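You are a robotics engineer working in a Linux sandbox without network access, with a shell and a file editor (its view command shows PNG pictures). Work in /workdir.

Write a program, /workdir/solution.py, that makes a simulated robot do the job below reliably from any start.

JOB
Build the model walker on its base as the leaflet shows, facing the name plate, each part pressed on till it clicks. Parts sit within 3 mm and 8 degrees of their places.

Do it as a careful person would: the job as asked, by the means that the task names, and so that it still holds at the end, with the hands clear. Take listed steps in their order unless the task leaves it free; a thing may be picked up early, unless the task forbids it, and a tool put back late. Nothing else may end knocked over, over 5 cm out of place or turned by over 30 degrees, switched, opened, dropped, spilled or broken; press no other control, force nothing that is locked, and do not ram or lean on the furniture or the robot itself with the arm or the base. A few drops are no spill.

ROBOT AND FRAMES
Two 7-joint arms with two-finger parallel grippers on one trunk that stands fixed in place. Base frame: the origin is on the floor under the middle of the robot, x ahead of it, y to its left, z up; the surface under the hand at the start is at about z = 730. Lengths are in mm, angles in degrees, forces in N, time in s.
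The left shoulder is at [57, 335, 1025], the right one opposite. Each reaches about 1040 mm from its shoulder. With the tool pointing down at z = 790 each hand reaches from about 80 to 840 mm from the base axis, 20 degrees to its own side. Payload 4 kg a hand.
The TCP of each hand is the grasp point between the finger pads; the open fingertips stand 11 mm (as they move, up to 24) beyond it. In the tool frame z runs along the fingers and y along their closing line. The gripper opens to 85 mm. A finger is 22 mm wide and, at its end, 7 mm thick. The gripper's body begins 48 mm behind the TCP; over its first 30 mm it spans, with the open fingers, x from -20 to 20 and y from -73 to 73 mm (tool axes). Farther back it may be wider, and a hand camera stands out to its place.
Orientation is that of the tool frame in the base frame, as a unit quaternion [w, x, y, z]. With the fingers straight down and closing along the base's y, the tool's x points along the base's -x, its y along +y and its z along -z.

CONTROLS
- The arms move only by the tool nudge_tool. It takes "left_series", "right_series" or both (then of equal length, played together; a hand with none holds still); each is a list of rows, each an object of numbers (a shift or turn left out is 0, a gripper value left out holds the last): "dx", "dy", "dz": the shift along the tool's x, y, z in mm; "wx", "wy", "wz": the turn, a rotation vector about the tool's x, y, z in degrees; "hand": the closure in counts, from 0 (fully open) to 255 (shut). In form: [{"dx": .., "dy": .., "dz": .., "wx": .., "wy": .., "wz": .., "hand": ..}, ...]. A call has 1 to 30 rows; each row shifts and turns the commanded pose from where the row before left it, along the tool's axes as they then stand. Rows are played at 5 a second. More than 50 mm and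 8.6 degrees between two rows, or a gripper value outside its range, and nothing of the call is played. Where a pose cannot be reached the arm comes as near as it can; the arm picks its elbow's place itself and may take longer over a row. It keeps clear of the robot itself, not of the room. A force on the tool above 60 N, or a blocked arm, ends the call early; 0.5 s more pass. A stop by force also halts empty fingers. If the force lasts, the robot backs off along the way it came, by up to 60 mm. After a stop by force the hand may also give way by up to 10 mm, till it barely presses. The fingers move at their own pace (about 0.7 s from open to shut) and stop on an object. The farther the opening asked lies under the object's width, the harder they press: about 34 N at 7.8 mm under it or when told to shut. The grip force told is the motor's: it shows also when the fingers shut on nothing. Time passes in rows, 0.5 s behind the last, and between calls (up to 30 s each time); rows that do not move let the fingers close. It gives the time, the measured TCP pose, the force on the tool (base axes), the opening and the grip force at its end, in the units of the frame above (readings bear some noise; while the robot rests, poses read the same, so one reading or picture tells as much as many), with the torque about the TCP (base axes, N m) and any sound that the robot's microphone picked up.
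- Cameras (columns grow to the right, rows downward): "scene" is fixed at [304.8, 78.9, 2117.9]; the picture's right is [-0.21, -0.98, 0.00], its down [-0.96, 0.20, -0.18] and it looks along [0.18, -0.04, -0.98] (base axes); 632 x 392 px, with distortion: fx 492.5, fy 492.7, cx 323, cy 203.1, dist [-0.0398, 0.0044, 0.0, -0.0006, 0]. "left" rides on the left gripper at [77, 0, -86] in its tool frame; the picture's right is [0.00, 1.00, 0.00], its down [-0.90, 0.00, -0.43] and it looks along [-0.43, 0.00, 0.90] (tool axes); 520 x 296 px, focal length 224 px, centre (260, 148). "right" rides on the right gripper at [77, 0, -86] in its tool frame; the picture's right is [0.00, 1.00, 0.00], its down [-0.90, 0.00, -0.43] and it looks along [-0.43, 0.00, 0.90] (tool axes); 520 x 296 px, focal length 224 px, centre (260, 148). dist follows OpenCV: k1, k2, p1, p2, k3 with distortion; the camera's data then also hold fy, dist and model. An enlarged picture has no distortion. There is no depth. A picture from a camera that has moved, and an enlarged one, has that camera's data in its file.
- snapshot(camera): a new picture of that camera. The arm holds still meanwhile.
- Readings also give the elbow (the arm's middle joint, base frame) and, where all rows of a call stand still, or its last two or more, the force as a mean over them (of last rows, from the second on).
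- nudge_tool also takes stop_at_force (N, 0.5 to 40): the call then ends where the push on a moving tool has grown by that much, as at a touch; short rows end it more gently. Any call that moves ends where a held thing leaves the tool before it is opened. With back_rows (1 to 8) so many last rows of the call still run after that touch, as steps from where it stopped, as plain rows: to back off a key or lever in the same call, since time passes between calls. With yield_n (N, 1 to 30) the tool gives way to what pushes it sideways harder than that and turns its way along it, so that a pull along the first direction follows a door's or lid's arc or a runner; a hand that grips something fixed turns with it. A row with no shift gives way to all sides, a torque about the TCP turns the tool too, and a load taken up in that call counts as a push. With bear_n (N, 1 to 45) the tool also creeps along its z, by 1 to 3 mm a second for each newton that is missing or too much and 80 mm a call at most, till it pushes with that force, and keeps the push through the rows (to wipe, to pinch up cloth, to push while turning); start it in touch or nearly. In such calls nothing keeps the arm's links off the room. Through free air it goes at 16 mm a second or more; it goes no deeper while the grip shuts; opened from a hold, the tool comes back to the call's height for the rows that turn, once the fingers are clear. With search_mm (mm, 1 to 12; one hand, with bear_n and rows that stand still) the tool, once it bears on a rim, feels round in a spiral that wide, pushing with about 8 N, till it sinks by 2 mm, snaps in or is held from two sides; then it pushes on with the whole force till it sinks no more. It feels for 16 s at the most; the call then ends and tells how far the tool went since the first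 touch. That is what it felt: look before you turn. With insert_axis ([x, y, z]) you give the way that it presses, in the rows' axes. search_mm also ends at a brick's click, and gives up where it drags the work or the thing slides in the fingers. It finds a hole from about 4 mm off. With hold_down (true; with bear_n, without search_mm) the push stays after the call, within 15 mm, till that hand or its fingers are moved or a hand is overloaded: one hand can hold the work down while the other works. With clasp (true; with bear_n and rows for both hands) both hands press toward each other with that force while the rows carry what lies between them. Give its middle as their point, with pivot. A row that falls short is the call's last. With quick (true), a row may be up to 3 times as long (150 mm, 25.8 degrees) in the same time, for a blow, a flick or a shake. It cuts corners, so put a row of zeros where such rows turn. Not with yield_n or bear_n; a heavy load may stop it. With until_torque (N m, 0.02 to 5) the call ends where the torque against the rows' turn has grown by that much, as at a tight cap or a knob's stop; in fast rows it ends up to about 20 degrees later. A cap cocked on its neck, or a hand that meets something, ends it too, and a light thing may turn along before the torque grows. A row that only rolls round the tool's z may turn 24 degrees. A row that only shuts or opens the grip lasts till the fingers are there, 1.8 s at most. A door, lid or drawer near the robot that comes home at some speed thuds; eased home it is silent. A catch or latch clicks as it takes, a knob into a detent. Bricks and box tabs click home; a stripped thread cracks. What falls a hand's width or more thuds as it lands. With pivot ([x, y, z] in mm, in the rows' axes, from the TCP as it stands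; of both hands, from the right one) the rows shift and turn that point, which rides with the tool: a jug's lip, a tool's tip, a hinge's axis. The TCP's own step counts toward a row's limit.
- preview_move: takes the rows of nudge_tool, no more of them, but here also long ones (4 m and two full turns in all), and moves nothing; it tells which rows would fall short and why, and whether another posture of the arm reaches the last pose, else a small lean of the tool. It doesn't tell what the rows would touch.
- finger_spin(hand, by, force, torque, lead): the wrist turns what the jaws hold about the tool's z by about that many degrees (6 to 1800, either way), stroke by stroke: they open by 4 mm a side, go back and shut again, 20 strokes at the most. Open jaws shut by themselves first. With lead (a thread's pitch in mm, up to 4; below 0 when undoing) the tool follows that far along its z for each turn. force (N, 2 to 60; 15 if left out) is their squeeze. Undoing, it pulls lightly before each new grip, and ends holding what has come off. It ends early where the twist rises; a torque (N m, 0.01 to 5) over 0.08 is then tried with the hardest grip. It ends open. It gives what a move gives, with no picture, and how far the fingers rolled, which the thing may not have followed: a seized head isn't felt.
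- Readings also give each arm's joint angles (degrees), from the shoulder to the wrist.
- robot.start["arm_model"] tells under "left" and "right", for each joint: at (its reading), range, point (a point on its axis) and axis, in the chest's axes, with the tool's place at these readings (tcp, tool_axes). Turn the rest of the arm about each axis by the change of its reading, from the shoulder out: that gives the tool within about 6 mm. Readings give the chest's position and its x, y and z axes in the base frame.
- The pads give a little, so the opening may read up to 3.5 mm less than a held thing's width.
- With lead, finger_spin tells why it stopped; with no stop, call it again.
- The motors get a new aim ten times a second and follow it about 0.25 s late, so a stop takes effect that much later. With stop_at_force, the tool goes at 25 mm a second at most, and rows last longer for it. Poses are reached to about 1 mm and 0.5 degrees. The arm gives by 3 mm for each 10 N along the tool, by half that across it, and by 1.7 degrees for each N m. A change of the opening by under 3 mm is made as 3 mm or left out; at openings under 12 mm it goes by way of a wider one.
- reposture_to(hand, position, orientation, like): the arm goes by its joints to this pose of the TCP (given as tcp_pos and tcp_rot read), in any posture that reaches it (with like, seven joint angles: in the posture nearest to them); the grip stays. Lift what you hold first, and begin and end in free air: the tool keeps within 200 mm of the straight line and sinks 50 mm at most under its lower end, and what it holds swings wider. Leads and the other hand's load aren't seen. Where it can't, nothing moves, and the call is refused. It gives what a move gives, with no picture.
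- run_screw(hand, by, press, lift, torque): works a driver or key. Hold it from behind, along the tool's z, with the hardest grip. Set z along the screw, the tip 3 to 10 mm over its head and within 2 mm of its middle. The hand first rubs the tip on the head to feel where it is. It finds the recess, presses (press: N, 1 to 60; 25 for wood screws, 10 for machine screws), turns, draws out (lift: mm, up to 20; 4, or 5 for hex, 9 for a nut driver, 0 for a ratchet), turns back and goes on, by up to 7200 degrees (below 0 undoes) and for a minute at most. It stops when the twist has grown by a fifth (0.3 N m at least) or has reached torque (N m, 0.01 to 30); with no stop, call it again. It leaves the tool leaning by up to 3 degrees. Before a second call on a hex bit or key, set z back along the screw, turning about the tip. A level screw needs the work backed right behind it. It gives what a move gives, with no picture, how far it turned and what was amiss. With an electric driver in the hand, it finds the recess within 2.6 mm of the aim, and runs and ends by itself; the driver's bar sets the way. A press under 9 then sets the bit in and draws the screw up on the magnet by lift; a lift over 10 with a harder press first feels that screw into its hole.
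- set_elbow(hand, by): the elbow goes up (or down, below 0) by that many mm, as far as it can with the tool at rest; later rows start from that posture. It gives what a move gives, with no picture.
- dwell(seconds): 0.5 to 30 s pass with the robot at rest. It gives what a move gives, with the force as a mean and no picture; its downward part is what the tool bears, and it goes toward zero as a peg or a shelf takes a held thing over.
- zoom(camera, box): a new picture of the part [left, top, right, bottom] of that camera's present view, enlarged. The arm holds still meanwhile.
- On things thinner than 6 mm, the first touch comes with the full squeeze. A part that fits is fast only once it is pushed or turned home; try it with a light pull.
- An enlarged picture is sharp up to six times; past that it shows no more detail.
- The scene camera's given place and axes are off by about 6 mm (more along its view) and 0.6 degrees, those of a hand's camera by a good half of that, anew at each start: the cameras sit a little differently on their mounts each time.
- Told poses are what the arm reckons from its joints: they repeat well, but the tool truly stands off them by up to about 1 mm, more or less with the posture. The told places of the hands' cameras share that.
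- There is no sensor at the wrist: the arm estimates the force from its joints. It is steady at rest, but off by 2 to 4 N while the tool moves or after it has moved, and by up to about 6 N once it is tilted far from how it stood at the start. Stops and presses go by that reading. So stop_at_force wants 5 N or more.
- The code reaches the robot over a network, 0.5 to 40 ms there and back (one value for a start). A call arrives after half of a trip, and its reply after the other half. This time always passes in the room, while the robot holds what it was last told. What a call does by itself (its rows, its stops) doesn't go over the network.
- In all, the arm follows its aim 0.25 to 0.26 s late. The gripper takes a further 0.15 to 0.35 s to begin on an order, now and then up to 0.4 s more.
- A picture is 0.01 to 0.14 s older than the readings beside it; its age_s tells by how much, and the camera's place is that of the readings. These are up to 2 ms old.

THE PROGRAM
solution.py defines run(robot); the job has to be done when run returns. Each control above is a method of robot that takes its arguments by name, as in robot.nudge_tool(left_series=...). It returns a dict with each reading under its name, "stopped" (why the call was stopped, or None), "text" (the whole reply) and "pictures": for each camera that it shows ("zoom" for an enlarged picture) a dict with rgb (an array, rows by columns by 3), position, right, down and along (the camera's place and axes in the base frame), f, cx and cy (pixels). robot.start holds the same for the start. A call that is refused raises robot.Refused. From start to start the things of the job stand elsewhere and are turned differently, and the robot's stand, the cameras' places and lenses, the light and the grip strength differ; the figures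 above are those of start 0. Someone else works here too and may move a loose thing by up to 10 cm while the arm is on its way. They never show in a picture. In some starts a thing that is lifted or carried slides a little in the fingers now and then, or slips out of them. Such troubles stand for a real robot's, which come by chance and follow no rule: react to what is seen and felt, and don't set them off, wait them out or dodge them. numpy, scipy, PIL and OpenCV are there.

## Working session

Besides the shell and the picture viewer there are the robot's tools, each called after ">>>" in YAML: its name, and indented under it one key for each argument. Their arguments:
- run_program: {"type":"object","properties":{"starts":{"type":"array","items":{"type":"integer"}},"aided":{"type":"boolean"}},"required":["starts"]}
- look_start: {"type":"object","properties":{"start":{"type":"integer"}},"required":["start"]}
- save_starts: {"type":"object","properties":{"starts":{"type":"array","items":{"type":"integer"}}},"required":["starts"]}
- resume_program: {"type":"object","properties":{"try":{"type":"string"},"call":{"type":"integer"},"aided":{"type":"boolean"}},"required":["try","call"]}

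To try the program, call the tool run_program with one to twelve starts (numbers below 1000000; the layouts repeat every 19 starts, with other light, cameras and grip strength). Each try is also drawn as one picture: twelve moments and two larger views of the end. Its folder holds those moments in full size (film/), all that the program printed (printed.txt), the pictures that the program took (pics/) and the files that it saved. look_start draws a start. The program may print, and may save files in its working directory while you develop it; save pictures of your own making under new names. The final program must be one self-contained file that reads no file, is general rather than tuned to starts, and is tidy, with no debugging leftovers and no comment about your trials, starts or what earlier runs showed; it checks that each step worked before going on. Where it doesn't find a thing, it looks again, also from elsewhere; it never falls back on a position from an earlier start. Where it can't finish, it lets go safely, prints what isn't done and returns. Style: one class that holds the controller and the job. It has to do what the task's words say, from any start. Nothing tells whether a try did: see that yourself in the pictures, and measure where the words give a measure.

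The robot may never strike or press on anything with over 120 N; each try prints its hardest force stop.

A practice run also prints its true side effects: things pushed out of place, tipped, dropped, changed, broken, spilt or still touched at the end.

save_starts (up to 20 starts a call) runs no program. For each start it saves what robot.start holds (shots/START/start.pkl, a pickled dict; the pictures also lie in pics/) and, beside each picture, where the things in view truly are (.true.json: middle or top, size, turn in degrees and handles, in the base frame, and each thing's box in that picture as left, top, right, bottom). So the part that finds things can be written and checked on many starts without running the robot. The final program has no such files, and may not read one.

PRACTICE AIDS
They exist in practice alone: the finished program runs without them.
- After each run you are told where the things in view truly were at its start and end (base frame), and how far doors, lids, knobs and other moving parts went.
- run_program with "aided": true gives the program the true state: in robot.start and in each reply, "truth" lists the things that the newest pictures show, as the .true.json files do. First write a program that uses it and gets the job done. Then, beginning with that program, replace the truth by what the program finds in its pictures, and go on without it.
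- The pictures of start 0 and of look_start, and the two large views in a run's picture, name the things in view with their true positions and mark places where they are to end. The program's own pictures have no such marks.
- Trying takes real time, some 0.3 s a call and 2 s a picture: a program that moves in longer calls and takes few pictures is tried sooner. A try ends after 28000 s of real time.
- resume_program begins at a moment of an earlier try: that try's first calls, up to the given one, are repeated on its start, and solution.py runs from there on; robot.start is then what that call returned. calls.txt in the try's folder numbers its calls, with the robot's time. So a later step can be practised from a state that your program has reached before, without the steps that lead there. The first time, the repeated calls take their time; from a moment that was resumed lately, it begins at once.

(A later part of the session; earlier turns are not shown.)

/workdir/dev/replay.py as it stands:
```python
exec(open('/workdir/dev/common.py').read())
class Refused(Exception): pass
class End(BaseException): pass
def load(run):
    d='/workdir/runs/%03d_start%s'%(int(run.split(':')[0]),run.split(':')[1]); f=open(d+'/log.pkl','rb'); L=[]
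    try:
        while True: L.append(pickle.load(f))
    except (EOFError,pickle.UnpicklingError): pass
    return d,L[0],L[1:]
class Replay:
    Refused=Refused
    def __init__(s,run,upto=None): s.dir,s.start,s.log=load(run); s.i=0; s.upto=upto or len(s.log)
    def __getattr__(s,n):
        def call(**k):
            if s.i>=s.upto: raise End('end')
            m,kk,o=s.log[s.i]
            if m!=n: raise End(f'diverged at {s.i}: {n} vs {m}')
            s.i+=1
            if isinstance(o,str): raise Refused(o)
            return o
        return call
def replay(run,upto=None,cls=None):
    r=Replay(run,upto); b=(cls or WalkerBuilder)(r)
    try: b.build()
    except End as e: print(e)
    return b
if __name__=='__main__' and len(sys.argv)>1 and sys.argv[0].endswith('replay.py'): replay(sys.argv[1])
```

```bash
cd /workdir/dev; sed -n 1,330p src/d_job.py
```

```text
# ---------------------------------------------------------------- the job

class WalkerBuilder:
    """Finds the kit's parts and presses them together. A step that goes wrong raises RuntimeError."""

    def __init__(self, robot):
        self.robot, self.reading = robot, robot.start
        self.parts = kit()
        self.built = ["base"]
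        self.shapes = {"walker": joined([self.parts["base"]]), **self.parts}
        self.poses = {}
        self.chains = {hand: chain_of(robot.start, hand) for hand in HANDS}
        self.aims = {hand: self.tool(hand) for hand in HANDS}
        self.cameras = {name: Record(first=picture, gains=white_balance(picture["rgb"]), correction=np.eye(4))
                        for name, picture in robot.start["pictures"].items()}
        for hand in HANDS:
            self.cameras[hand].mount = inv(self.tool(hand)) @ camera_pose(self.cameras[hand].first)
        self.hand = None
        self.held = None
        self.clicks = 0
        self.unchecked = False
        self.lost = {}
        self.unseen = []
        self.bad_grips = []
        self.doubtful = []
        self.rooms = [np.full(MAP_SIZE, TABLE + 125, np.float32)] * len(MARGINS)
        self.rim = self.bounds = self.search_area = None
        self.boldness = 0

    def say(self, text):
        print(f"{self.reading['time_s']:6.1f} s  {text}")

    # ------------------------------------------------------------ moving

    def tool(self, hand=None):
        w, *xyz = self.reading[f"{hand or self.hand}_tcp_rot"]
        return frame(self.reading[f"{hand or self.hand}_tcp_pos"], Rotation.from_quat([*xyz, w]).as_matrix())

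    def joints(self, hand=None):
        return np.array(self.reading[f"{hand or self.hand}_joint angles"])

    def gap(self):
        return self.reading[f"{self.hand}_finger_gap"]

    def lift_force(self):
        return self.reading[f"{self.hand}_wrist_force"][2]

    def rows(self, poses):
        steps = [untwist(inv(a) @ b) for a, b in zip([self.aims[self.hand], *poses], poses)]
        return [dict(zip(("dx", "dy", "dz", "wx", "wy", "wz"), map(float, step))) for step in steps]

    def nudge(self, rows, **options):
        return self.heed(self.robot.nudge_tool(**{f"{self.hand}_series": rows}, **options))

    def heed(self, reading):
        """Take in what the robot tells after a call, and return why that was stopped, if it was."""
        self.reading, heard = reading, reading.get("heard", "")
        self.clicks += "snap" in heard
        if heard not in ("", "snap"): self.say(f"heard {heard!r}")  #DEV
        if self.reading["stopped"] or "pop" in heard:
            self.aims[self.hand] = self.tool()
        self.unchecked |= "pop" in heard
        if self.held and self.gap() < 0.5 * self.held.width:
            name, self.held = self.held.name, None
            self.lose(name, self.tool()[:3, 3])
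            raise RuntimeError(f"the {name} slipped out of the fingers")
        if "pop" in heard:
            raise RuntimeError("a joint has come apart")
        return self.reading["stopped"]

    def play(self, poses, **options):
        """Take the working hand through the poses."""
        for first in range(0, len(poses), 30):
            batch = poses[first:first + 30]
            stopped = self.nudge(self.rows(batch), **options)
            if stopped:
                raise RuntimeError(f"the move was {stopped}")
            self.aims[self.hand] = batch[-1]

    def slide(self, goal, stride=20.0, **options):
        self.play(line(self.aims[self.hand], goal, stride), **options)

    def steer(self, goal):
        """Go to a near pose in free air, and learn how far pushing has made the robot's aim drift."""
        self.slide(goal)
        most = np.array([2.5, 2.5, 1])
        drift = np.clip((self.tool() - goal)[:3, 3], -most, most)
        turned = np.clip(untwist(inv(goal) @ self.tool()), -1.5, 1.5) * (0, 0, 0, 1, 1, 1)
        self.aims[self.hand] = shift(*0.6 * drift) @ goal @ twist(0.6 * turned)

    def set_gap(self, gap):
        self.nudge([{"hand": int(np.clip((85.2 - gap) * 3, 0, 255))}])

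    def reachable(self, poses):
        """Ask the robot whether the hand could go through the poses."""
        poses = poses[::-1][::len(poses) // 30 + 1][::-1]
        try:
            reply = self.robot.preview_move(**{f"{self.hand}_series": self.rows(poses)})
        except self.robot.Refused:
            return True
        return "fall short" not in reply["text"]

    def bulk(self):
        fingers = finger_points(self.gap(), self.gap())
        return bulk_of(fingers, self.parts[self.held.name], self.held.tool) if self.held else bulk_of(fingers)

    def raised(self, tools):
        """The tool poses, each lifted as far as it takes to keep the hand and its load clear of all things."""
        tools, ground = np.array(tools), self.ground(self.held.name if self.held else None)
        tools[:, 2, 3] += np.maximum(14 - clearance(ground.wide, tools, self.bulk()), 0)
        return tools

    @staticmethod
    def ways(chain, joints, start, goal, ground, bulk):
        """The routes between two tool poses that an arm can follow, each with the joints at its end."""
        for poses in routes(start, goal, ground.wide, bulk):
            after = follow(chain, joints, poses)
            if after is not None:
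                yield poses, after

    def travel(self, goal):
        """Bring the working hand, with what it holds, over all things to a pose; tell whether there was a way."""
        ground, start, bulk = self.ground(self.held.name if self.held else None), self.aims[self.hand], self.bulk()
        choices = [poses for poses, _ in self.ways(self.chains[self.hand], self.joints(), start, goal, ground, bulk)]
        if self.held and not choices:
            choices = routes(start, goal, ground.wide, bulk)
        for poses in choices:
            if not poses or self.reachable(poses):
                self.play(poses)
                if apart(self.tool(), goal)[0] > 8:
                    self.aims[self.hand] = self.tool()
                    raise RuntimeError("the hand fell short of its pose")
                return True
        return False

    def rise(self):
        """Draw the working hand up and toward its shoulder, well over all things on the table."""
        self.aims[self.hand] = now = self.tool()
        if now[2, 3] < TABLE + 250:
            back = unit(SHOULDER[:2] * (1, SIDE[self.hand]) - now[:2, 3]) * np.clip(now[0, 3] - 450, 0, 120)
            goal = shift(*back, TABLE + 265 - now[2, 3]) @ now
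            if not self.travel(goal):
                self.slide(shift(z=TABLE + 215 - now[2, 3]) @ now, 40)
                self.slide(goal, 40)

    def assume(self, joints):
        """Raise the working hand and put its arm into a known posture."""
        self.rise()
        pose = posture(self.chains[self.hand], joints)[0]
        *xyz, w = Rotation.from_matrix(pose[:3, :3]).as_quat().tolist()
        try:
            self.reading = self.robot.reposture_to(hand=self.hand, position=pose[:3, 3].tolist(),
                                                   orientation=[w, *xyz], like=joints.tolist())
        except self.robot.Refused as refusal:
            raise RuntimeError(f"the arm cannot change its posture: {refusal}") from refusal
        self.aims[self.hand] = self.tool() if self.reading["stopped"] else pose

    def park(self, hand, joints=PARKED):
        self.hand = hand
        self.assume(np.r_[joints[:6], np.clip(self.joints()[6], -120, 120)])

    def use(self, hand):
        """Make this the working hand, or none; the one that worked till now is parked."""
        if self.hand not in (None, hand):
            self.park(self.hand)
        self.hand = hand

    def go(self, goal):
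        """Bring the empty working hand to a pose, if need be by way of its ready posture."""
        if not self.travel(goal):
            self.assume(READY)
            if not self.travel(goal):
                raise RuntimeError("the hand finds no way to its pose")

    # ------------------------------------------------------------ looking

    def zoom(self, name, low, high):
        camera = self.cameras[name]
        size = np.array(camera.first["rgb"].shape[1::-1])
        half = size * np.clip(((high - low) / size).max(), 1 / 6, 1) / 2
        middle = np.clip((low + high) / 2, half, size - half)
        reply = self.robot.zoom(camera=name, box=np.rint(np.r_[middle - half, middle + half]).astype(int).tolist())
        return reply["pictures"]["zoom"]

    def pixels_of(self, name, pose, points):
        return project(Record(**lens_of(self.cameras[name].first), pose=pose), points)

    def look(self, points=None, margin=10.0):
        """A view from the working hand once it is at rest: of the room round the points, or as wide as it can be."""
        self.heed(self.robot.dwell(seconds=0.5))
        camera = self.cameras[self.hand]
        if points is None:
            picture = self.robot.snapshot(camera=self.hand)["pictures"][self.hand]
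        else:
            around = (points[:, None] + margin * np.r_[np.eye(3), -np.eye(3)]).reshape(-1, 3)
            pixels = self.pixels_of(self.hand, self.tool() @ camera.mount, around)
            picture = self.zoom(self.hand, pixels.min(0), pixels.max(0))
        view = develop(picture, camera, self.rim)
        view.picture, view.tool = picture, camera_pose(picture) @ inv(camera.mount)
        view.hiding = [(finger_shape(self.gap()), view.tool)]
        return view

    def overview(self, low, high):
        """Enlarged views from the scene camera of the table between two corners, with the arms out of its sight."""
        camera = self.cameras["scene"]
        size = np.array(camera.first["rgb"].shape[1::-1])
        table = level_grid(low, ((high - low) / 10).astype(int) + 1, TABLE + 15, 10).reshape(-1, 3)
        pixels = np.clip(self.pixels_of("scene", camera_pose(camera.first) @ camera.correction, table), 0, size - 1)
        tile, corner = size / 3, pixels.min(0)
        tiles = np.unique(((pixels - corner) // (tile - 4)), axis=0) * (tile - 4) + corner - 2
        working, eye = self.hand, camera.first["position"]
        self.use(None)
        postures = {hand: min([PARKED, *DRAWN_BACK], key=lambda joints: table_hidden(self.chains[hand], joints, eye))
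                    for hand in HANDS}
        in_the_way = [hand for hand in HANDS if postures[hand] is not PARKED]
        for hand in in_the_way:
            self.park(hand, postures[hand])
        views = [develop(self.zoom("scene", at, at + tile), camera, self.rim) for at in tiles]
        for hand in in_the_way:
            self.park(hand)
        self.hand = working
        return views

    def others(self, name):
        """Shape and pose of every known thing but one."""
        carried = self.held and self.held.name not in self.built
        poses = {**self.poses, self.held.name: self.held_pose()} if carried else self.poses
        return [(self.shapes[other], pose) for other, pose in poses.items() if other != name]

    def lose(self, name, spot):
        self.poses.pop(name, None)
        self.lost[name] = spot

    def judge(self, view, name, pose, spread, axes=np.eye(4), others=None, reaches=(4, 2, 1)):
        """Fit a thing to a view: its pose, and a score that is over 1 where colours and edges agree with it."""
        others = self.others(name) if others is None else others
        pose, agree = fit([view], self.shapes[name], pose, spread, axes, others, reaches)
        return Record(pose=pose, score=overlap(view, self.shapes[name], pose, others) + 0.6 * agree, view=view)

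    def levelled(self, name, pose):
        """The pose laid exactly on the table, or None if it is no way for the thing to lie there."""
        shape = self.shapes[name]
        rest = max(shape.rests, key=lambda rest: rest[2, :3] @ pose[2, :3])
        turned = pose[:3, :3] @ rest[:3, :3].T
        yaw = np.degrees(np.arctan2(turned[1, 0] - turned[0, 1], turned[0, 0] + turned[1, 1]))
        level = turn("z", yaw) @ rest
        level = shift(*(apply(pose, shape.centre) - apply(level, shape.centre))[:2], TABLE) @ level
        distance, angle = apart(level, pose, shape.centre)
        return level if distance < 3 and angle < 5 else None

    def lay(self, name, pose):
        level = self.levelled(name, pose)
        self.poses[name] = pose if level is None else level

    def perch(self, name):
        """The pose of a part that stands on its peg and is not pressed down."""
        piece = self.parts[name]
        return shift(z=piece.peg_height - 3.5) @ self.poses["walker"] @ piece.seat

    def find_near(self, view, name, radius):
        """The best fit of a thing that lies as it was last seen, but may be shifted and turned on the table."""
        shape, level = self.shapes[name], self.levelled(name, self.poses[name])
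        pose, spread = (self.poses[name], ANYHOW) if level is None else (level, ON_TABLE)
        if name == "walker":
            pose, spread = upright(pose), STANDING
        elif max(apart(pose, self.perch(name))) < 15:
            return self.judge(view, name, self.perch(name), IN_JOINT, reaches=(7, 4, 2, 1))
        spot = apply(pose, shape.centre)[:2]
        found = search([view], shape, [shift(*-spot, -TABLE) @ pose], spot, radius)
        guesses = [pose] + [guess for score, guess in found[:4] if score > found[0][0] - 0.15]
        return best_of([self.judge(view, name, guess, spread) for guess in guesses])

    def survey(self):
        """Find the base, the parts and the leaflet in the scene camera's pictures."""
        self.rim = table_rim(develop(self.cameras["scene"].first, self.cameras["scene"]))
        low, high = WORK_AREA
        views = self.overview(low, high + (100, 0))
        patches = blobs(views, low, high, (1, 1, 1, 0))
        self.poses = {}
        for laid_out in (True, False):
            offers = []
            for name, piece in self.parts.items():
                for spot, area in patches:
                    if name not in self.poses and (area > 6000) == (name == "base"):
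                        found = search(views, piece, piece.rests[:1] if laid_out else piece.rests, spot, 14)
                        offers += [(score, name, pose) for score, pose in found[:1] if score > 0.72]
            for _, name, pose in sorted(offers, key=lambda offer: (offer[1] == "head", -offer[0])):
                spot = apply(pose, self.parts[name].centre)
                gaps = [norm((apply(at, shape.shell) - spot)[:, :2], axis=1).min() for shape, at in self.others(name)]
                if name not in self.poses and min(gaps, default=np.inf) > 6:
                    self.poses[name] = pose
        if "base" not in self.poses:
            raise RuntimeError("the base is not to be seen")
        self.unseen = [name for name in self.parts if name not in self.poses]
        self.poses["walker"] = self.poses.pop("base")
        self.mark_room(views)
        return views

    def mark_room(self, views):
        """Map what stands round the kit, for each set of margins, and where lost parts may get to."""
        points = np.vstack([apply(pose, shape.corners) for shape, pose in self.others(None)])
        leaflet = leaflet_foot(views, self.others(None))
        self.say(f"leaflet {leaflet}")  #DEV
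        self.rooms = [surroundings(points, leaflet, margins.free) for margins in MARGINS]
        self.bounds = points.min(0)[:2], points.max(0)[:2]
        self.search_area = np.add(self.bounds, [[-130], [130]])
        if leaflet:
            foot = leaflet.x + abs(leaflet.slope) * np.ptp(leaflet.span) / 2
            self.search_area[1, 0] = max(self.bounds[1][0], foot)

    def find_anywhere(self, views, name, low, high):
        """The best fit of a thing that may lie any way up between two corners, on the table or on the base."""
        shape, found = self.shapes[name], []
        masked = [without(view, self.others(name)) for view in views]
        for spot, area in blobs(masked, low, high, (0, 1, 0, 0) if name == "walker" else (1, 0, 1, 1)):
            places = [(TABLE, ON_TABLE)]
            if name != "walker" and norm(spot - self.poses["walker"][:2, 3]) < 85:
                places += [(TABLE + 7, ANYHOW), (TABLE + 14, ANYHOW)]
            for floor, spread in places:
                found += [(score, guess, spread)
                          for score, guess in search(masked, shape, shape.rests, spot, 12 + np.sqrt(area) / 3, floor)]
        results = []
        for _, guess, spread in sorted(found, key=lambda item: -item[0])[:16]:
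            spot = apply(guess, shape.centre)
            view = min(views, key=lambda view: abs(project(view, spot) / view.size - 0.5).max())
            results.append(self.judge(view, name, guess, spread))
        return best_of(results)

    def find_propped(self, name, results):
        """Fits at any slant of a part that may lean on something, at up to three spots where these fit only roughly."""
```

```bash
cd /workdir/dev; sed -n 330,600p src/d_job.py
```

```text
        """Fits at any slant of a part that may lean on something, at up to three spots where these fit only roughly."""
        shape, others, spots, slanted = self.shapes[name], self.others(name), [], []
        rough = sorted((result for result in results if result.score > 0.65), key=lambda result: -result.score)

        def merit(result):
            return result.score + sum(overlap(other.view, shape, result.pose, others) for other in rough)

        for result in rough * (name != "walker"):
            spot = apply(result.pose, shape.centre)[:2]
            if best_of(rough + slanted).score < SURE and len(spots) < 3 and all(norm(spot - at) > 50 for at in spots):
                spots.append(spot)
                found = search([without(result.view, others)], shape, leans_of(shape), spot, 20)
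                fits = [self.judge(result.view, name, guess, ANYHOW, reaches=(7, 4, 2, 1)) for _, guess in found[:24]]
                slanted.append(max([result, *fits], key=merit))
                self.say(f"  propped at {spot.round()}: {result.score:.2f} > {slanted[-1].score:.2f}")  #DEV
        return slanted

    def look_round(self, name, spot, area, sides):
        """Fits of a thing within an area to the hand's views of a spot, from up to so many sides."""
        results, spot, distance = [], np.r_[np.clip(spot[:2], *area), TABLE], 170
        if name == "walker":
            distance += self.shapes[name].corners[:, 2].max()
            self.slide(shift(z=max(TABLE + distance - 80 - self.tool()[2, 3], 0)) @ self.aims[self.hand], 40)
        window = np.clip([spot[:2] - 170, spot[:2] + 170], *area)
        for goal in self.raised(self.viewpoints(spot, distance)):
            if len(results) < sides and best_of(results).score < SURE and self.travel(goal):
                results.append(self.find_anywhere([self.look(spot[None], 130)], name, *window))
                self.say(f"  from the hand: {results[-1].score:.2f}")  #DEV
        return results

    def relocate(self, name, spot, least=0.8):
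        """Find a thing that is not where it was: from over that spot, from the scene camera, from all over the kit."""
        self.say(f"looking for the {name}")
        area = WORK_AREA if name in self.unseen else self.search_area
        results = self.look_round(name, spot, area, 4)
        if best_of(results).score < SURE:
            results.append(self.find_anywhere(self.overview(*area), name, *area))
            self.say(f"  from the scene: {results[-1].score:.2f}")  #DEV
        results += self.find_propped(name, results)
        xs, ys = np.linspace(area[0] + 130, area[1] - 130, 3).T
        for spot in [(x, y) for y in ys[::-SIDE[self.hand]] for x in xs]:
            if best_of(results).score < SURE:
                self.use(self.hand if self.held else "left" if spot[1] > 0 else "right")
                results += self.look_round(name, spot, area, 1)
        best = best_of(results + self.find_propped(name, results))
        if best.score < least:
            raise RuntimeError(f"the {name} is nowhere to be seen")
        self.poses[name] = best.pose
        self.say(f"  the {name} is at {apply(best.pose, self.shapes[name].centre).round()} up {best.pose[2, :3].round(2)}")  #DEV

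    def viewpoints(self, target, distance, lean=None):
        """Tool poses that aim the working hand at a point from its shoulder's side, rolled to four sides."""
        toward = SHOULDER[:2] * (1, SIDE[self.hand]) - target[:2]
        lean = np.clip((norm(toward) - 480) / 9, 0, 32) if lean is None else lean
        heading = np.degrees(np.arctan2(toward[1], toward[0]))
        return [frame(target) @ turn("z", heading) @ turn("y", lean - 180) @ shift(z=-distance) @ turn("z", roll)
                for roll in (180, 90, 0, -90)]

    def calibrate(self):
        """Measure the base from several sides, and with it how the working hand's camera sits and sees colours."""
        camera, base, views = self.cameras[self.hand], self.shapes["walker"], []
        self.set_gap(85)
        self.assume(READY)
        for goal in self.viewpoints(apply(self.poses["walker"], (0, 0, 14)), 105):
            if not self.travel(goal):
                continue
            if not views:
                camera.gains = white_balance(self.look().picture["rgb"])
            view = self.look(apply(self.poses["walker"], base.corners), 12 if views else 30)
            result = self.find_near(view, "walker", 12 if views else 36)
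            if result.score < 0.9:
                raise RuntimeError("the base is not where it was seen")
            self.poses["walker"] = result.pose
            views.append(view)
        if len(views) < 3:
            raise RuntimeError("the base cannot be seen from enough sides")
        pose, agree = fit(views, base, self.poses["walker"], STANDING, reaches=(9, 5, 3, 1.5, 1),
                          mount=(4, 4, 4, 0.5, 0.5, 0.5))
        camera.correction = inv(camera_pose(views[0].picture)) @ views[0].pose
        self.poses["walker"] = pose
        soil = sample(views[0].rgb, project(views[0], apply(pose, level_grid((-36, -36), (25, 25), 14, 3))))
        soil = np.median(soil, (0, 1))
        camera.gains[1] *= 1 + np.clip((hue_of(soil) - SOIL_HUE) * (soil[0] - soil[2]) / soil[1], -0.05, 0.05)
        self.say(f"{self.hand} camera is off by {untwist(camera.correction).round(1)}, edges agree {agree:.2f}")  #DEV
        if agree < 0.35:
            camera.correction = np.eye(4)
            raise RuntimeError("the views of the base do not agree")

    # ------------------------------------------------------------ planning

    def ground(self, without):
        """Height maps of all but one thing: a close one for the fingers and a wide one for the rest of the hand."""
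        points = {name: apply(pose, self.shapes[name].shell) for name, pose in self.poses.items() if name != without}
        walker = points.pop("walker", np.zeros((0, 3)))
        loose, margins = np.vstack([walker[:0], *points.values()]), MARGINS[self.boldness]
        close = np.max([self.rooms[self.boldness], stamp(walker, 2), stamp(loose, margins.fingers)], 0)
        return Record(close=close, wide=cv2.dilate(close, np.ones((2 * margins.hand + 1,) * 2)), spare=margins.hand - 1)

    def free_spots(self, piece, ground):
        """Up to two places among the parts where one can be set down."""
        free = np.zeros(MAP_SIZE, np.uint8)
        (x0, y0), (x1, y1) = [(corner - MAP_CORNER).astype(int) for corner in self.bounds]
        free[x0:x1, y0:y1] = 1
        xs, ys = np.indices(MAP_SIZE) + MAP_CORNER[:, None, None]
        free[(xs - self.rim[0, 3]) * self.rim[0, 0] + (ys - self.rim[1, 3]) * self.rim[1, 0] < 10] = 0
        inside = cv2.distanceTransform(free, cv2.DIST_L2, 5)
        clear = cv2.distanceTransform((ground.close < TABLE + 1).astype(np.uint8), cv2.DIST_L2, 5)
        worth = np.minimum(clear, 90) - 0.1 * abs(xs - 540) - 0.04 * abs(ys)
        worth[(inside < piece.radius) | (clear < piece.radius + 5)] = -np.inf
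        spots = []
        while len(spots) < 2 and np.isfinite(worth.max()):
            spots.append(np.unravel_index(worth.argmax(), worth.shape) + MAP_CORNER)
            worth[np.hypot(xs - spots[-1][0], ys - spots[-1][1]) < 130] = -np.inf
        return spots

    @staticmethod
    def useful_grips(families, stances, slack):
        """Of each direction of reach, the best grips that leave the fingers room in two of the stances."""
        grips = []
        for family in families:
            gap = min(family.width + slack, 85)
            fingers = finger_points(family.width, gap)
            costs = []
            for pose, heights in stances:
                tools = pose @ family.tools
                if tools[0, 2, 2] < -0.3:
                    room = clearance(heights, tools, fingers)
                    costs.append(np.where(room > 1.5, family.costs + (np.maximum(4 - room, 0) / 4) ** 2, np.inf))
            pairs = [a + b for i, a in enumerate(costs) for b in costs[i:]]
            for i in {pair.argmin() for pair in pairs if np.isfinite(pair.min())}:
                grips += [Record(tool=family.tools[i] @ turn("z", roll), cost=family.costs[i], width=family.width,
                                 gap=gap, fingers=fingers, standoff=family.depths[i] + 18, firm=family.firm)
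                          for roll in (0, 180)]
        return grips

    @staticmethod
    def place_costs(pose, grips, ground, seated):
        """For each hand and grip, how awkward it is to hold the part at this pose."""
        tools = pose @ np.array([grip.tool for grip in grips])
        lean = np.degrees(np.arccos(np.clip(-tools[:, 2, 2], -1, 1)))
        gaze = np.degrees(np.arccos(np.clip(-tools[:, 2, :3] @ LINE_OF_SIGHT, -1, 1)))
        cost = (lean / 30) ** 2 + (gaze / 42) ** 4 if seated else (lean / 60) ** 2 + (gaze / 75) ** 4
        cost += np.array([grip.cost for grip in grips]) * (2 if seated else 0.5)
        costs = np.array([cost + reach_cost(hand, tools, 40 if seated else 25) for hand in HANDS])
        costs[:, (lean > 72) | np.array([seated and not grip.firm for grip in grips])] = np.inf
        live = np.nonzero(np.isfinite(costs).any(0))[0]
        for i, room in zip(live, clearance(ground.wide, tools[live], HAND_POINTS)):
            if room < ground.spare or clearance(ground.close, tools[i], grips[i].fingers) < 1.4:
                costs[:, i] = np.inf
        return costs

    def waiting_pose(self, name, target, seated):
        """Where a carried part stops to be looked at, before it goes down to the target."""
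        return shift(z=10) @ (target @ self.parts[name].hover if seated else shift(z=8) @ target)

    def rehearse(self, move, joints, start, ground, crowded):
        """Whether an arm that starts so can fetch the part, bring it to the move's target and draw back."""
        name, chain, grip = move.name, self.chains[move.hand], move.grip
        grasp, release = move.source @ grip.tool, move.target @ grip.tool
        approach, retreat = [pose @ shift(z=-grip.standoff) for pose in (grasp, release)]
        waiting = self.waiting_pose(name, move.target, move.seated) @ grip.tool
        passes = np.array(line(grasp, approach, 6) + line(release, retreat, 6))
        if clearance(ground.close, passes, grip.fingers).min() < 1:
            return False
        laden = bulk_of(grip.fingers, self.parts[name], grip.tool)
        for _, joints in self.ways(chain, joints, start, approach, crowded, bulk_of(grip.fingers)):
            joints = follow(chain, joints, [grasp])
            if joints is not None:
                for _, joints in self.ways(chain, joints, grasp, waiting, ground, laden):
                    if follow(chain, joints, [shift(z=-6) @ release, release, retreat]) is not None:
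                        return True
        return False

    def look_closer(self, name):
        """Measure a part and its neighbours from the nearer hand, so that narrower margins will do."""
        spot = apply(self.poses[name], self.parts[name].centre)
        self.use("left" if spot[1] > 0 else "right")
        self.assume(READY)
        if not any(self.travel(goal) for goal in self.raised(self.viewpoints(spot, 170))):
            return
        for other, pose in list(self.poses.items()):
            if other != "walker" and norm(apply(pose, self.parts[other].centre) - spot) < 130:
                result = self.find_near(self.look(apply(pose, self.parts[other].corners), 24), other, 24)
                self.say(f"  closer {other} {result.score:.2f} {np.round(apart(pose, result.pose, self.parts[other].centre), 1)}")  #DEV
                if result.score > LIKELY:
                    self.lay(other, result.pose)
                elif other == name:
                    self.relocate(name, spot)

    def plan(self, name):
        """The next move for a part, with as wide margins as allow one. If it is hemmed in, a neighbour is shifted."""
        for self.boldness in range(len(MARGINS)):
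            moves = self.cheapest_moves(name) or self.cheapest_moves(name, widely=True)
            if moves:
                moves[0].chain = moves  #DEV
                return moves[0]
            if self.boldness == 0:
                self.look_closer(name)
        for neighbour in self.neighbours(name):
            for self.boldness in range(len(MARGINS)):
                moves = self.cheapest_moves(neighbour, widely=True, straight=False)
                if moves:
                    moves[0].chain = moves  #DEV
                    return moves[0]
        raise RuntimeError(f"there is no way to bring the {name} to its seat")

    def neighbours(self, name):
        """The loose parts within a finger's room of this one, the nearest first."""
        shells = {other: apply(pose, self.shapes[other].shell) for other, pose in self.poses.items()}
        tree = KDTree(shells.pop(name))
        gaps = {other: tree.query(shell)[0].min() for other, shell in shells.items() if other != "walker"}
        return sorted((other for other in gaps if gaps[other] < 45), key=gaps.get)

    def cheapest_moves(self, name, widely=False, straight=True):
        """The cheapest chain of moves that takes a part to its seat, or None. Between moves it rests on the table.

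        A wide search also tries the part's handles and all its ways to lie square. Only with straight may the
        first move be the last.
        """
        piece, ground, crowded = self.parts[name], self.ground(name), self.ground(None)
        now, seat = self.poses[name], self.poses["walker"] @ piece.seat
        nearest = [max(piece.rests, key=lambda rest: rest[2, :3] @ up) for up in (now[2, :3], (0, 0, 1))]
        rests = [rest for rest in piece.rests if any(rest is other for other in nearest)
                 or widely and abs(rest[2, :3]).max() > 0.94]
        flat = np.full(MAP_SIZE, TABLE, np.float32)
        stances = [(now, ground.close), (seat, ground.close), *[(shift(500, 0, TABLE) @ rest, flat) for rest in rests]]
        families = grips_of(piece, [*piece.pinches, *piece.handles * widely])
        grips = self.useful_grips(families, stances, MARGINS[self.boldness].slack)
        for grip in grips:
            grip.cost += sum(1.5 for other, tool in self.bad_grips if other == name and apart(tool, grip.tool)[1] < 8)
        places = [now, *[shift(*spot, TABLE) @ turn("z", yaw) @ rest for spot in self.free_spots(piece, ground)
                         for rest in rests for yaw in range(0, 360, 60 if widely else 30)], seat]
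        costs = np.array([self.place_costs(pose, grips, ground, pose is seat) for pose in places], np.float32)
        turns = np.array([[apart(a, b)[1] for b in places] for a in places], np.float32)
        fares = 3 + turns / 300 + np.diag(np.full(len(places), np.inf))
        fares[0, -1] += 0 if straight else np.inf
        totals = costs[:, None] + costs[None] + fares[..., None, None].astype(np.float32)
        totals[0] += 0.6 * np.array([hand != self.hand for hand in HANDS])[:, None]
        tried = {}
        for _ in range(60):
            edges = totals.min((2, 3))
            remaining = np.r_[np.full(len(places) - 1, np.inf), 0]
            for _ in range(4):
                remaining[1:-1] = (edges + remaining).min(1)[1:-1]
            if not np.isfinite((edges[0] + remaining).min()):
                break
            at, moves = 0, []
            while at < len(places) - 1:
                to = (edges[at] + remaining).argmin()
                arm_number, grip_number = np.unravel_index(totals[at, to].argmin(), totals.shape[2:])
                key = at, to, arm_number, grip_number
                move = Record(name=name, hand=HANDS[arm_number], grip=grips[grip_number], source=places[at],
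                              target=places[to], seated=places[to] is seat, afresh=False)
                if key not in tried:
                    move.afresh = at > 0 or not self.rehearse(move, self.joints(move.hand), self.aims[move.hand],
                                                              ground, crowded)
                    tried[key] = move
                    if move.afresh and not self.rehearse(move, READY, posture(self.chains[move.hand], READY)[0],
                                                         ground, crowded):
                        totals[key] = np.inf
                        totals[at, :, arm_number, grip_number] += 0.5
                        totals[:, to, arm_number, grip_number] += 0.5
                        break
                moves.append(tried[key])
                at = to
            else:
                return moves
        return None
```

```bash
cd /workdir/dev; cat calls.py | head -40; OMP_NUM_THREADS=1 python3 calls.py 046:4027 272 315 | tail -60
```

```text
exec(open('/workdir/dev/replay.py').read())
d,st,L=load(sys.argv[1]); t0,t1=float(sys.argv[2]),float(sys.argv[3]); t=0; pics=[]
for i,(n,k,o) in enumerate(L):
    if isinstance(o,dict) and 'time_s' in o: t=o['time_s']
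    if t0<=t<=t1 and n!='preview_move':
        h='left' if 'left_series' in k or k.get('hand')=='left' else 'right'
        if isinstance(o,str): print(i+1,n,o[:100]); continue
        if n in('zoom','snapshot'):
            print(i+1,n,k); pics.append(list(o['pictures'].values())[0]['rgb'][...,::-1]); continue
        print(i+1,t,n[:5],h[0],len(k.get(h+'_series',[])),{a:b for a,b in k.items() if 'series' not in a and a not in('insert_axis','position','orientation','like','hand')} or '',o[h+'_tcp_pos'],o[h+'_wrist_force'],o[h+'_moment'],o[h+'_finger_gap'],o.get('heard',''),(o['stopped'] or '')[:200])
if pics: tiles([(255*(p/255.)**.75).astype('u1') for p in pics],'/workdir/dev/o.png',2)
211 272.1 nudge r 20  [634.1, 49.9, 880.1] [-0.3, 0.3, 0.3] [-0.22, -0.08, 0.05] 0.0 thud stopped in row 20 (right hand): the held thing left the tool; the commanded pose is now the measured one
212 273.2 nudge r 3  [626.5, 47.8, 909.7] [-0.3, -2.1, -0.6] [0.26, -0.05, 0.11] 0.0  
214 278.1 nudge r 21  [578.9, 13.3, 886.9] [0.2, -1.1, 1.2] [-0.08, 0.13, 0.06] 0.0  
215 279.1 dwell r 0 {'seconds': 0.5} [579.0, 13.1, 886.4] [0.3, -1.0, 1.2] [-0.09, 0.13, 0.06] 0.0  
216 zoom {'camera': 'right', 'box': [63, 10, 429, 218]}
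218 286.5 nudge r 6  [477.8, -53.7, 994.9] [0.7, -0.2, -0.1] [0.05, 0.27, 0.16] 0.0  
219 292.2 repos r 0  [430.3, -470.5, 990.9] [1.0, 0.3, 0.5] [-0.03, 0.17, -0.03] 0.0  
221 297.0 nudge l 21  [616.7, 109.4, 802.9] [0.0, -1.4, -2.8] [0.23, -0.04, 0.03] 85.2  
222 298.0 nudge l 1  [617.2, 108.8, 802.8] [0.7, -0.1, -1.8] [0.04, 0.03, 0.02] 78.4  
223 299.0 dwell r 0 {'seconds': 0.5} [430.3, -470.4, 991.0] [0.6, -0.5, 1.2] [0.02, 0.08, -0.02] 0.0  
224 zoom {'camera': 'left', 'box': [182, 116, 331, 201]}
225 300.3 nudge l 1  [618.3, 105.7, 787.1] [0.6, -0.4, -0.4] [-0.04, 0.02, -0.07] 78.4  
226 301.3 dwell r 0 {'seconds': 0.5} [430.3, -470.3, 991.0] [0.7, -0.6, 0.9] [0.03, 0.11, -0.01] 0.0  
227 zoom {'camera': 'left', 'box': [196, 134, 319, 204]}
229 304.9 nudge l 1  [616.2, 109.3, 803.0] [0.1, -1.5, -1.6] [0.18, -0.12, -0.15] 78.4  
230 305.6 nudge l 1  [616.3, 109.1, 802.7] [0.2, -1.6, -1.7] [0.19, -0.09, -0.16] 78.4  
231 306.6 dwell r 0 {'seconds': 0.5} [430.3, -470.5, 991.0] [0.7, -0.4, 1.0] [0.02, 0.11, -0.01] 0.0  
232 zoom {'camera': 'left', 'box': [177, 104, 336, 194]}
234 310.0 nudge l 1  [616.3, 109.1, 802.8] [0.1, -1.6, -1.6] [0.19, -0.1, -0.16] 78.4  
235 310.7 nudge l 1  [616.3, 109.1, 802.8] [0.1, -1.6, -1.6] [0.19, -0.1, -0.16] 78.4  
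236 311.7 dwell r 0 {'seconds': 0.5} [430.3, -470.5, 991.0] [0.7, -0.4, 0.9] [0.02, 0.11, -0.01] 0.0  
237 zoom {'camera': 'left', 'box': [182, 116, 332, 201]}
238 312.9 nudge l 1  [618.5, 106.4, 788.1] [-1.0, -1.6, 0.4] [0.35, -0.2, -0.1] 78.4  
239 313.9 dwell r 0 {'seconds': 0.5} [430.3, -470.4, 991.0] [0.6, -0.4, 0.9] [0.02, 0.11, -0.02] 0.0  
240 zoom {'camera': 'left', 'box': [196, 133, 319, 203]}
```

```bash
cd /workdir/dev; cat src/b_vision.py
```

```text
# ---------------------------------------------------------------- seeing

OPPONENT = np.array([[0.117, 0.117, 0.117], [0.7, 0, -0.7], [0.4, -0.8, 0.4]])
TINTS = np.zeros((len(RGB), 4), np.float32)
TINTS[[TAN, YELLOW], 0], TINTS[SOIL, 1], TINTS[ORANGE, 2], TINTS[TEAL, 3] = 1, 1, 1.4, 1.8
SOIL_HUE = 0.495
LIKELY, SURE = 0.95, 1.15  # scores of a fit, by colours and edges
PLAIN = 0.5  # the share of its edges that show a part to be there
STANDING = np.array([20, 20, 0.01, 0.01, 0.01, 20])
UNTURNED = np.array([20, 20, 0.01, 0.01, 0.01, 0.01])
ON_TABLE = np.array([20, 20, 0.7, 0.7, 0.7, 20])
HELD_FAST = np.array([3, 3, 0.02, 0.05, 0.05, 0.1])
PIVOTED = np.array([4, 1, 0.02, 1.2, 10, 1.2])
IN_FINGERS = np.array([4, 0.8, 4, 1.2, 10, 1.2])
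IN_JOINT = np.array([4, 4, 0.3, 3, 3, 3])
ANYHOW = np.array([10, 10, 4, 12, 12, 20])


def white_balance(rgb):
    """Gains that make the picture's dull mid-tones grey."""
    pixels = cv2.blur(rgb.astype(np.float32), (3, 3)).reshape(-1, 3)
    gains = np.ones(3)
    for spread in (0.14, 0.07, 0.04):
        share = pixels * gains / ((pixels * gains).sum(1, keepdims=True) + 1)
        dull = (np.ptp(share, axis=1) < spread) & (pixels.mean(1) > 35) & (pixels.max(1) < 240)
        if dull.sum() > 500:
            grey = np.median(pixels[dull] / pixels[dull].mean(1, keepdims=True), 0)
            gains = 1 / grey
    return gains


def camera_pose(picture):
    u, _, v = np.linalg.svd(np.array([picture["right"], picture["down"], picture["along"]]).T)
    return frame(picture["position"], u @ v)


def hue_of(rgb):
    """From about 0.36 for the parts' tan to 0.68 for their orange."""
    return (rgb[..., 0] - rgb[..., 1]) / np.maximum(rgb[..., 0] - rgb[..., 2], 1)


def lens_of(picture):
    return {"f": picture["f"], "middle": np.array([picture["cx"], picture["cy"]]) - 0.5,
            "size": np.array(picture["rgb"].shape[1::-1])}


def develop(picture, camera, rim=None):
    """A view: the camera's pose and lens, opponent colours for edges, and each pixel's share in the kit's tints."""
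    rgb = (cv2.GaussianBlur(picture["rgb"].astype(np.float32), (0, 0), 0.8) * camera.gains).astype(np.float32)
    red, green, blue = np.moveaxis(rgb / (rgb.sum(2, keepdims=True) + 25), 2, 0)
    warm = np.clip((red - blue - 0.055) / 0.06, 0, 1)
    redder, orange = [np.clip((hue_of(rgb) - start) / 0.06, 0, 1) for start in (0.42, 0.55)]
    teal = np.clip((blue - red - 0.03) / 0.07, 0, 1) * (blue > 0.9 * green)
    tints = np.dstack([warm * (1 - redder), warm * (redder - orange), warm * orange, teal]) * TINTS.max(0)
    return Record(**lens_of(picture), pose=camera_pose(picture) @ camera.correction, rgb=rgb, tints=tints,
                  shades=(rgb @ OPPONENT.T).astype(np.float32), hiding=[], rim=rim)


def project(view, points):
    local = apply(inv(view.pose), points)
    return local[..., :2] / np.maximum(local[..., 2:], 1) * view.f + view.middle


def rays_through(view, pixels):
    flat = (pixels - view.middle) / view.f
    return unit(np.concatenate([flat, np.ones(flat.shape[:-1] + (1,))], -1)) @ view.pose[:3, :3].T


def over_table(view, points):
    """Whether the lines of sight through the points end on the table, not on the floor, whose wood is tan too."""
    eye = view.pose[:3, 3]
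    ends = eye + (points - eye) * (TABLE - eye[2]) / np.minimum((points - eye)[..., 2:], -1e-6)
    return (ends - view.rim[:3, 3]) @ view.rim[:3, 0] > 4


def sample(image, pixels):
    return cv2.remap(image, pixels.astype(np.float32), None, cv2.INTER_LINEAR)


def in_picture(view, pixels, border=0):
    return ((pixels >= border) & (pixels <= view.size - 1 - border)).all(-1)


def cast(things, eye, rays, inset=0.0):
    """For each ray the depth, the colour and the number of the first of the things (shape, pose) that it meets."""
    depth, colour, owner = np.full(len(rays), np.inf), np.zeros(len(rays), int), np.full(len(rays), -1)
    for number, (shape, pose) in enumerate(things):
        origin, ways = apply(inv(pose), eye), rays @ pose[:3, :3]
        for body in shape.bodies:
            to = body.middle - origin
            near = np.nonzero(to @ to - (ways @ to) ** 2 < body.radius ** 2)[0]
            slope = ways[near] @ body.normals.T + 1e-12
            at = (body.offsets - inset - body.normals @ origin) / slope
            enter, leave = np.where(slope < 0, at, -np.inf).max(1), np.where(slope > 0, at, np.inf).min(1)
            hit = (enter < leave) & (enter > 0) & (enter < depth[near])
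            depth[near[hit]], colour[near[hit]], owner[near[hit]] = enter[hit], body.colour, number
    return depth, colour, owner


def visible_edges(view, shape, pose, others):
    """The shape's edge samples that the view shows, in the shape's frame, with the colour step due across each."""
    eye = view.pose[:3, 3]
    core, along, one, two, bevel = np.split(shape.edges, [3, 6, 9, 12], 1)
    sight = core - apply(inv(pose), eye)
    front_one, front_two = dot(sight, one) < 0, dot(sight, two) < 0
    across = unit(np.cross(sight, along))
    across *= np.sign(dot(across, one + two))[:, None]
    rim = front_one ^ front_two
    points = core + bevel * np.where(rim[:, None], across, unit(one + two))
    keep = rim | (front_one & front_two & (dot(one, two) < 0.9))
    keep &= in_picture(view, project(view, apply(pose, points)), 5) & (abs(dot(unit(sight), along)) < 0.97)
    points, across, along = points[keep], across[keep], along[keep]
    things = [(shape, pose), *others, *view.hiding]
    sight = apply(pose, points) - eye
    keep = cast(things, eye, unit(sight), 0.3)[0] > norm(sight, axis=1) - 0.5
    points, across, along = points[keep], across[keep], along[keep]
    inner, outer = [cast(things, eye, unit(apply(pose, points + side * across) - eye))[1] for side in (-0.8, 0.8)]
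    keep = (inner != FINGER) & (outer != FINGER)
    step = (RGB[outer] - RGB[inner])[keep] @ OPPONENT.T
    coloured = norm(step[:, 1:], axis=1) > 20
    return Record(points=points[keep], across=across[keep], along=along[keep], step=unit(step), coloured=coloured,
                  worth=np.where(coloured, 1, np.where(inner == outer, 0.3, 0.5)[keep]))


def match_edges(view, edges, pose, reach):
    """For each edge sample: its place, its cross direction, how far across it the picture's edge lies, and a weight."""
    points, across, along = apply(pose, edges.points), edges.across @ pose[:3, :3].T, edges.along @ pose[:3, :3].T
    pixel = apply(inv(view.pose), points)[:, 2].mean() / view.f
    half = int(max(2, reach / pixel))
    ticks = np.arange(-half - 2, half + 3) * pixel
    probes = points[:, None] + across[:, None] * ticks[:, None]
    profile = np.mean([sample(view.shades, project(view, probes + side * along[:, None]))
                       for side in (-0.6, 0, 0.6)], 0)
    slope = (profile[:, 2:] - profile[:, :-2]) / 2
    answer = np.where(edges.coloured[:, None], dot(slope, edges.step[:, None]), 2 * abs(slope[..., 0]))
    before, here, after = answer[:, :-2], answer[:, 1:-1], answer[:, 2:]
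    peaks = np.where((here >= after) & (here > before), here, 0) * np.exp(-(ticks[2:-2] / (half * pixel)) ** 2)
    best = np.arange(len(points)), peaks.argmax(1)
    bend = np.minimum(before[best] - 2 * here[best] + after[best], -1e-6)
    offset = ticks[2:-2][best[1]] + pixel * np.clip((before[best] - after[best]) / (2 * bend), -0.5, 0.5)
    strength = np.clip((here[best] - 0.7) / np.where(edges.coloured, 3.5, 2.5), 0, 1) * (peaks[best] > 0)
    return points, across, offset, edges.worth * strength


def lever(axes, points, across):
    """How far a small twist about the given axes moves the points along their cross directions."""
    across = across @ axes[:3, :3]
    return np.c_[across, np.radians(np.cross(apply(inv(axes), points), across))]


def fit(views, shape, pose, spread, axes=np.eye(4), others=(), reaches=(4, 2, 1), mount=None):
    """Refine a pose by the edges in the views; return it with the share of edges that then agree.

    spread is how far the given pose may be off, along and about the given axes. With mount, how far
    the camera's place on the hand may be off, that place is refined too and written into the views.
    """
    axes = frame(apply(pose, shape.centre), axes[:3, :3])
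    first, cameras, total, agree = pose, [view.pose for view in views], np.zeros(12), 0.0
    prior = 1 / np.r_[spread, np.full(6, 1e-4) if mount is None else mount] ** 2
    for reach in reaches:
        seen = [visible_edges(view, shape, pose, others) for view in views]
        if min(len(edges.points) for edges in seen) < 12:
            return pose, 0.0
        for _ in range(3):
            matrix, vector, shares = np.diag(prior), -prior * total, []
            for view, edges in zip(views, seen):
                points, across, offset, weight = match_edges(view, edges, pose, reach)
                shares.append((weight * np.exp(-(offset / 0.6) ** 2)).sum() / edges.worth.sum())
                weight = weight / (1 + (offset / (0.3 * reach)) ** 2) / (0.4 * reach) ** 2
                rows = np.c_[lever(axes, points, across), -lever(view.pose, points, across)]
                matrix, vector = matrix + rows.T @ (rows * weight[:, None]), vector + rows.T @ (weight * offset)
            total = total + np.linalg.solve(matrix, vector)
            pose, agree = axes @ twist(total[:6]) @ inv(axes) @ first, min(shares)
            if mount is not None:
                for view, camera in zip(views, cameras):
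                    view.pose = camera @ twist(total[6:])
    return pose, agree


def best_of(fits):
    return max(fits, key=lambda result: result.score, default=Record(score=0.0))


def overlap(view, shape, pose, others=()):
    """How well the colours in and closely round the shape agree with the view, from 0 to 1."""
    outline = project(view, apply(pose, shape.corners))
    low, high = outline.min(0), outline.max(0)
    rim = 0.06 * (high - low).max()
    pixels = np.stack(np.meshgrid(*np.linspace(low - rim, high + rim, 72).T), -1)
    rays = rays_through(view, pixels).reshape(-1, 3)
    _, colour, owner = cast([(shape, pose), *others, *view.hiding], view.pose[:3, 3], rays)
    own = (owner == 0).reshape(72, 72)
    near = cv2.dilate(own.astype(np.uint8), np.ones((7, 7))).ravel() > 0
    counted = near & (colour != FINGER) & (colour != HOLLOW) & in_picture(view, pixels).ravel()
    counted &= np.where(owner < 0, over_table(view, view.pose[:3, 3] + rays), (owner == 0) | ~TINTS[colour].any(1))
    due, seen = TINTS[colour[counted]], sample(view.tints, pixels).reshape(-1, 4)[counted]
    return 2 * (due * seen).sum() / ((due ** 2).sum() + (seen ** 2).sum() + 30)


def without(view, things):
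    """The view with the tints of known things blanked, but for the base's soil."""
    mask = np.zeros(view.size[::-1], np.uint8)
    for shape, pose in things:
        for body in shape.bodies:
            if body.colour != SOIL and TINTS[body.colour].any():
                grown = body.middle + (body.corners - body.middle) * (1 + 2.5 / body.radius)
                outline = np.clip(project(view, apply(pose, grown)), -3000, 3000).astype(np.int32)
                cv2.fillConvexPoly(mask, cv2.convexHull(outline), 1)
    return Record(**{**vars(view), "tints": view.tints * (mask == 0)[..., None]})


def level_grid(low, count, level, cell):
    xs, ys = np.meshgrid(low[0] + cell * np.arange(count[0]), low[1] + cell * np.arange(count[1]))
    return np.dstack([xs, ys, np.full_like(xs, level)])


def from_above(views, grid):
    """The views' tints on a level grid."""
    total, count = 0, 1e-6
    for view in views:
        pixels = project(view, grid)
        shown = in_picture(view, pixels)[..., None]
        tints = sample(view.tints, pixels)
        tints[..., :2] *= over_table(view, grid)[..., None]
        total, count = total + tints * shown, count + shown
    return (total / count).astype(np.float32)


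def blobs(views, low, high, tints, cell=2.0):
    """Middle and area of each patch of the given tints between two corners of the table."""
    grid = level_grid(low, (np.subtract(high, low) / cell).astype(int), TABLE + 15, cell)
    mask = (from_above(views, grid) @ tints > 0.5).astype(np.uint8)
    _, _, stats, middles = cv2.connectedComponentsWithStats(cv2.morphologyEx(mask, cv2.MORPH_CLOSE, np.ones((5, 5))))
    return [(low + cell * middle, area * cell ** 2)
            for middle, area in zip(middles[1:], stats[1:, cv2.CC_STAT_AREA]) if area * cell ** 2 > 200]


def table_rim(view):
    """A frame on the table's front edge, where its white top gives way to the floor; its x points onto the table."""
    rims = np.array([shift(x, 0, TABLE) @ turn("z", angle / 2) for x in range(280, 500, 2) for angle in range(-10, 11)])
    pixels = [project(view, apply(rims, level_grid((x, -300), (1, 61), 0, 10)[:, 0])) for x in (-3.5, 3.5)]
    outer, inner = [sample(view.rgb, at)[..., 2] for at in pixels]
    step = np.clip((inner - outer) / (inner + 10), -0.5, 0.5) * in_picture(view, pixels[0], 2)
    return rims[step.mean(1).argmax()]


def leaflet_foot(views, things):
    """Where the leaflet stands behind the things, by the lower edge of its pictures: y span, x midway, and slope."""
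    points = np.vstack([apply(pose, shape.corners)[:, :2] for shape, pose in things])
    grid = level_grid((points.min(0) + points.max(0)) / 2 + (120, -230), (130, 230), TABLE, 2.0)
    printed = from_above(views, grid) @ (1, 1, 1, 0) > 0.3
    for shape, pose in things:
        outline = project(views[0], apply(pose, shape.corners)).astype(np.float32)
        middle, radius = cv2.minEnclosingCircle(outline)
        printed &= norm(project(views[0], grid) - middle, axis=2) > 1.25 * radius
    xs, ys = grid[cv2.morphologyEx(printed.astype(np.uint8), cv2.MORPH_OPEN, np.ones((3, 3))) > 0][:, :2].T
    if len(xs) < 500:
        return None
    span = np.array([ys.min(), ys.max()])
    x, slope = max((np.percentile(xs - slope * (ys - span.mean()), 0.3), slope) for slope in np.arange(-0.2, 0.2, 0.01))
    return Record(span=span, x=x - 20, slope=slope)


def search(views, shape, rests, spot, radius, floor=TABLE, cell=1.5):
    """Poses of a shape near a spot whose outline suits views from one place: (score, pose), the best first."""
    eye, level, found = views[0].pose[:3, 3], floor + apply(rests[0], shape.centre)[2], []
    pad = int(radius / cell)
    for rest in rests:
        order = np.argsort(apply(rest, shape.skin)[:, 2])
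        poses = np.array([shift(*spot, floor) @ turn("z", yaw) @ rest for yaw in range(0, 360, 10)])
        sight = apply(poses, shape.skin[order]) - eye
        if sight[..., 2].max() > -15:
            continue
        flat = eye[:2] + sight[..., :2] * (level - eye[2]) / sight[..., 2:]
        low = flat.min((0, 1)) - 6 * cell
        cells = np.rint((flat - low) / cell).astype(int)
        count = cells.max((0, 1)) + 7
        image = from_above(views, level_grid(low - pad * cell, count + 2 * pad, level, cell))
        energy, scores = (image ** 2) @ TINTS[shape.colours].any(0).astype(np.float32), []
        for pose, (columns, rows) in zip(poses, np.swapaxes(cells, 1, 2)):
            colours = np.zeros(count[::-1], np.uint8)
            colours[rows, columns] = shape.colours[order]
            colours = np.where(colours, colours, cv2.morphologyEx(colours, cv2.MORPH_CLOSE, np.ones((3, 3))))
            due = cv2.GaussianBlur(TINTS[colours], (0, 0), 0.6)
            near = cv2.dilate((colours > 0).astype(np.float32), np.ones((11, 11)))
            score = 2 * cv2.matchTemplate(image, due, cv2.TM_CCORR) / (
                (due ** 2).sum() + cv2.matchTemplate(energy, near, cv2.TM_CCORR))
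            _, best, _, place = cv2.minMaxLoc(score)
            scores.append((best, shift(*(np.array(place) - pad) * cell) @ pose))
        found += [scores[i - 1] for i in range(len(scores)) if scores[i - 2][0] <= scores[i - 1][0] >= scores[i][0]]
    return sorted(found, key=lambda item: -item[0])
```

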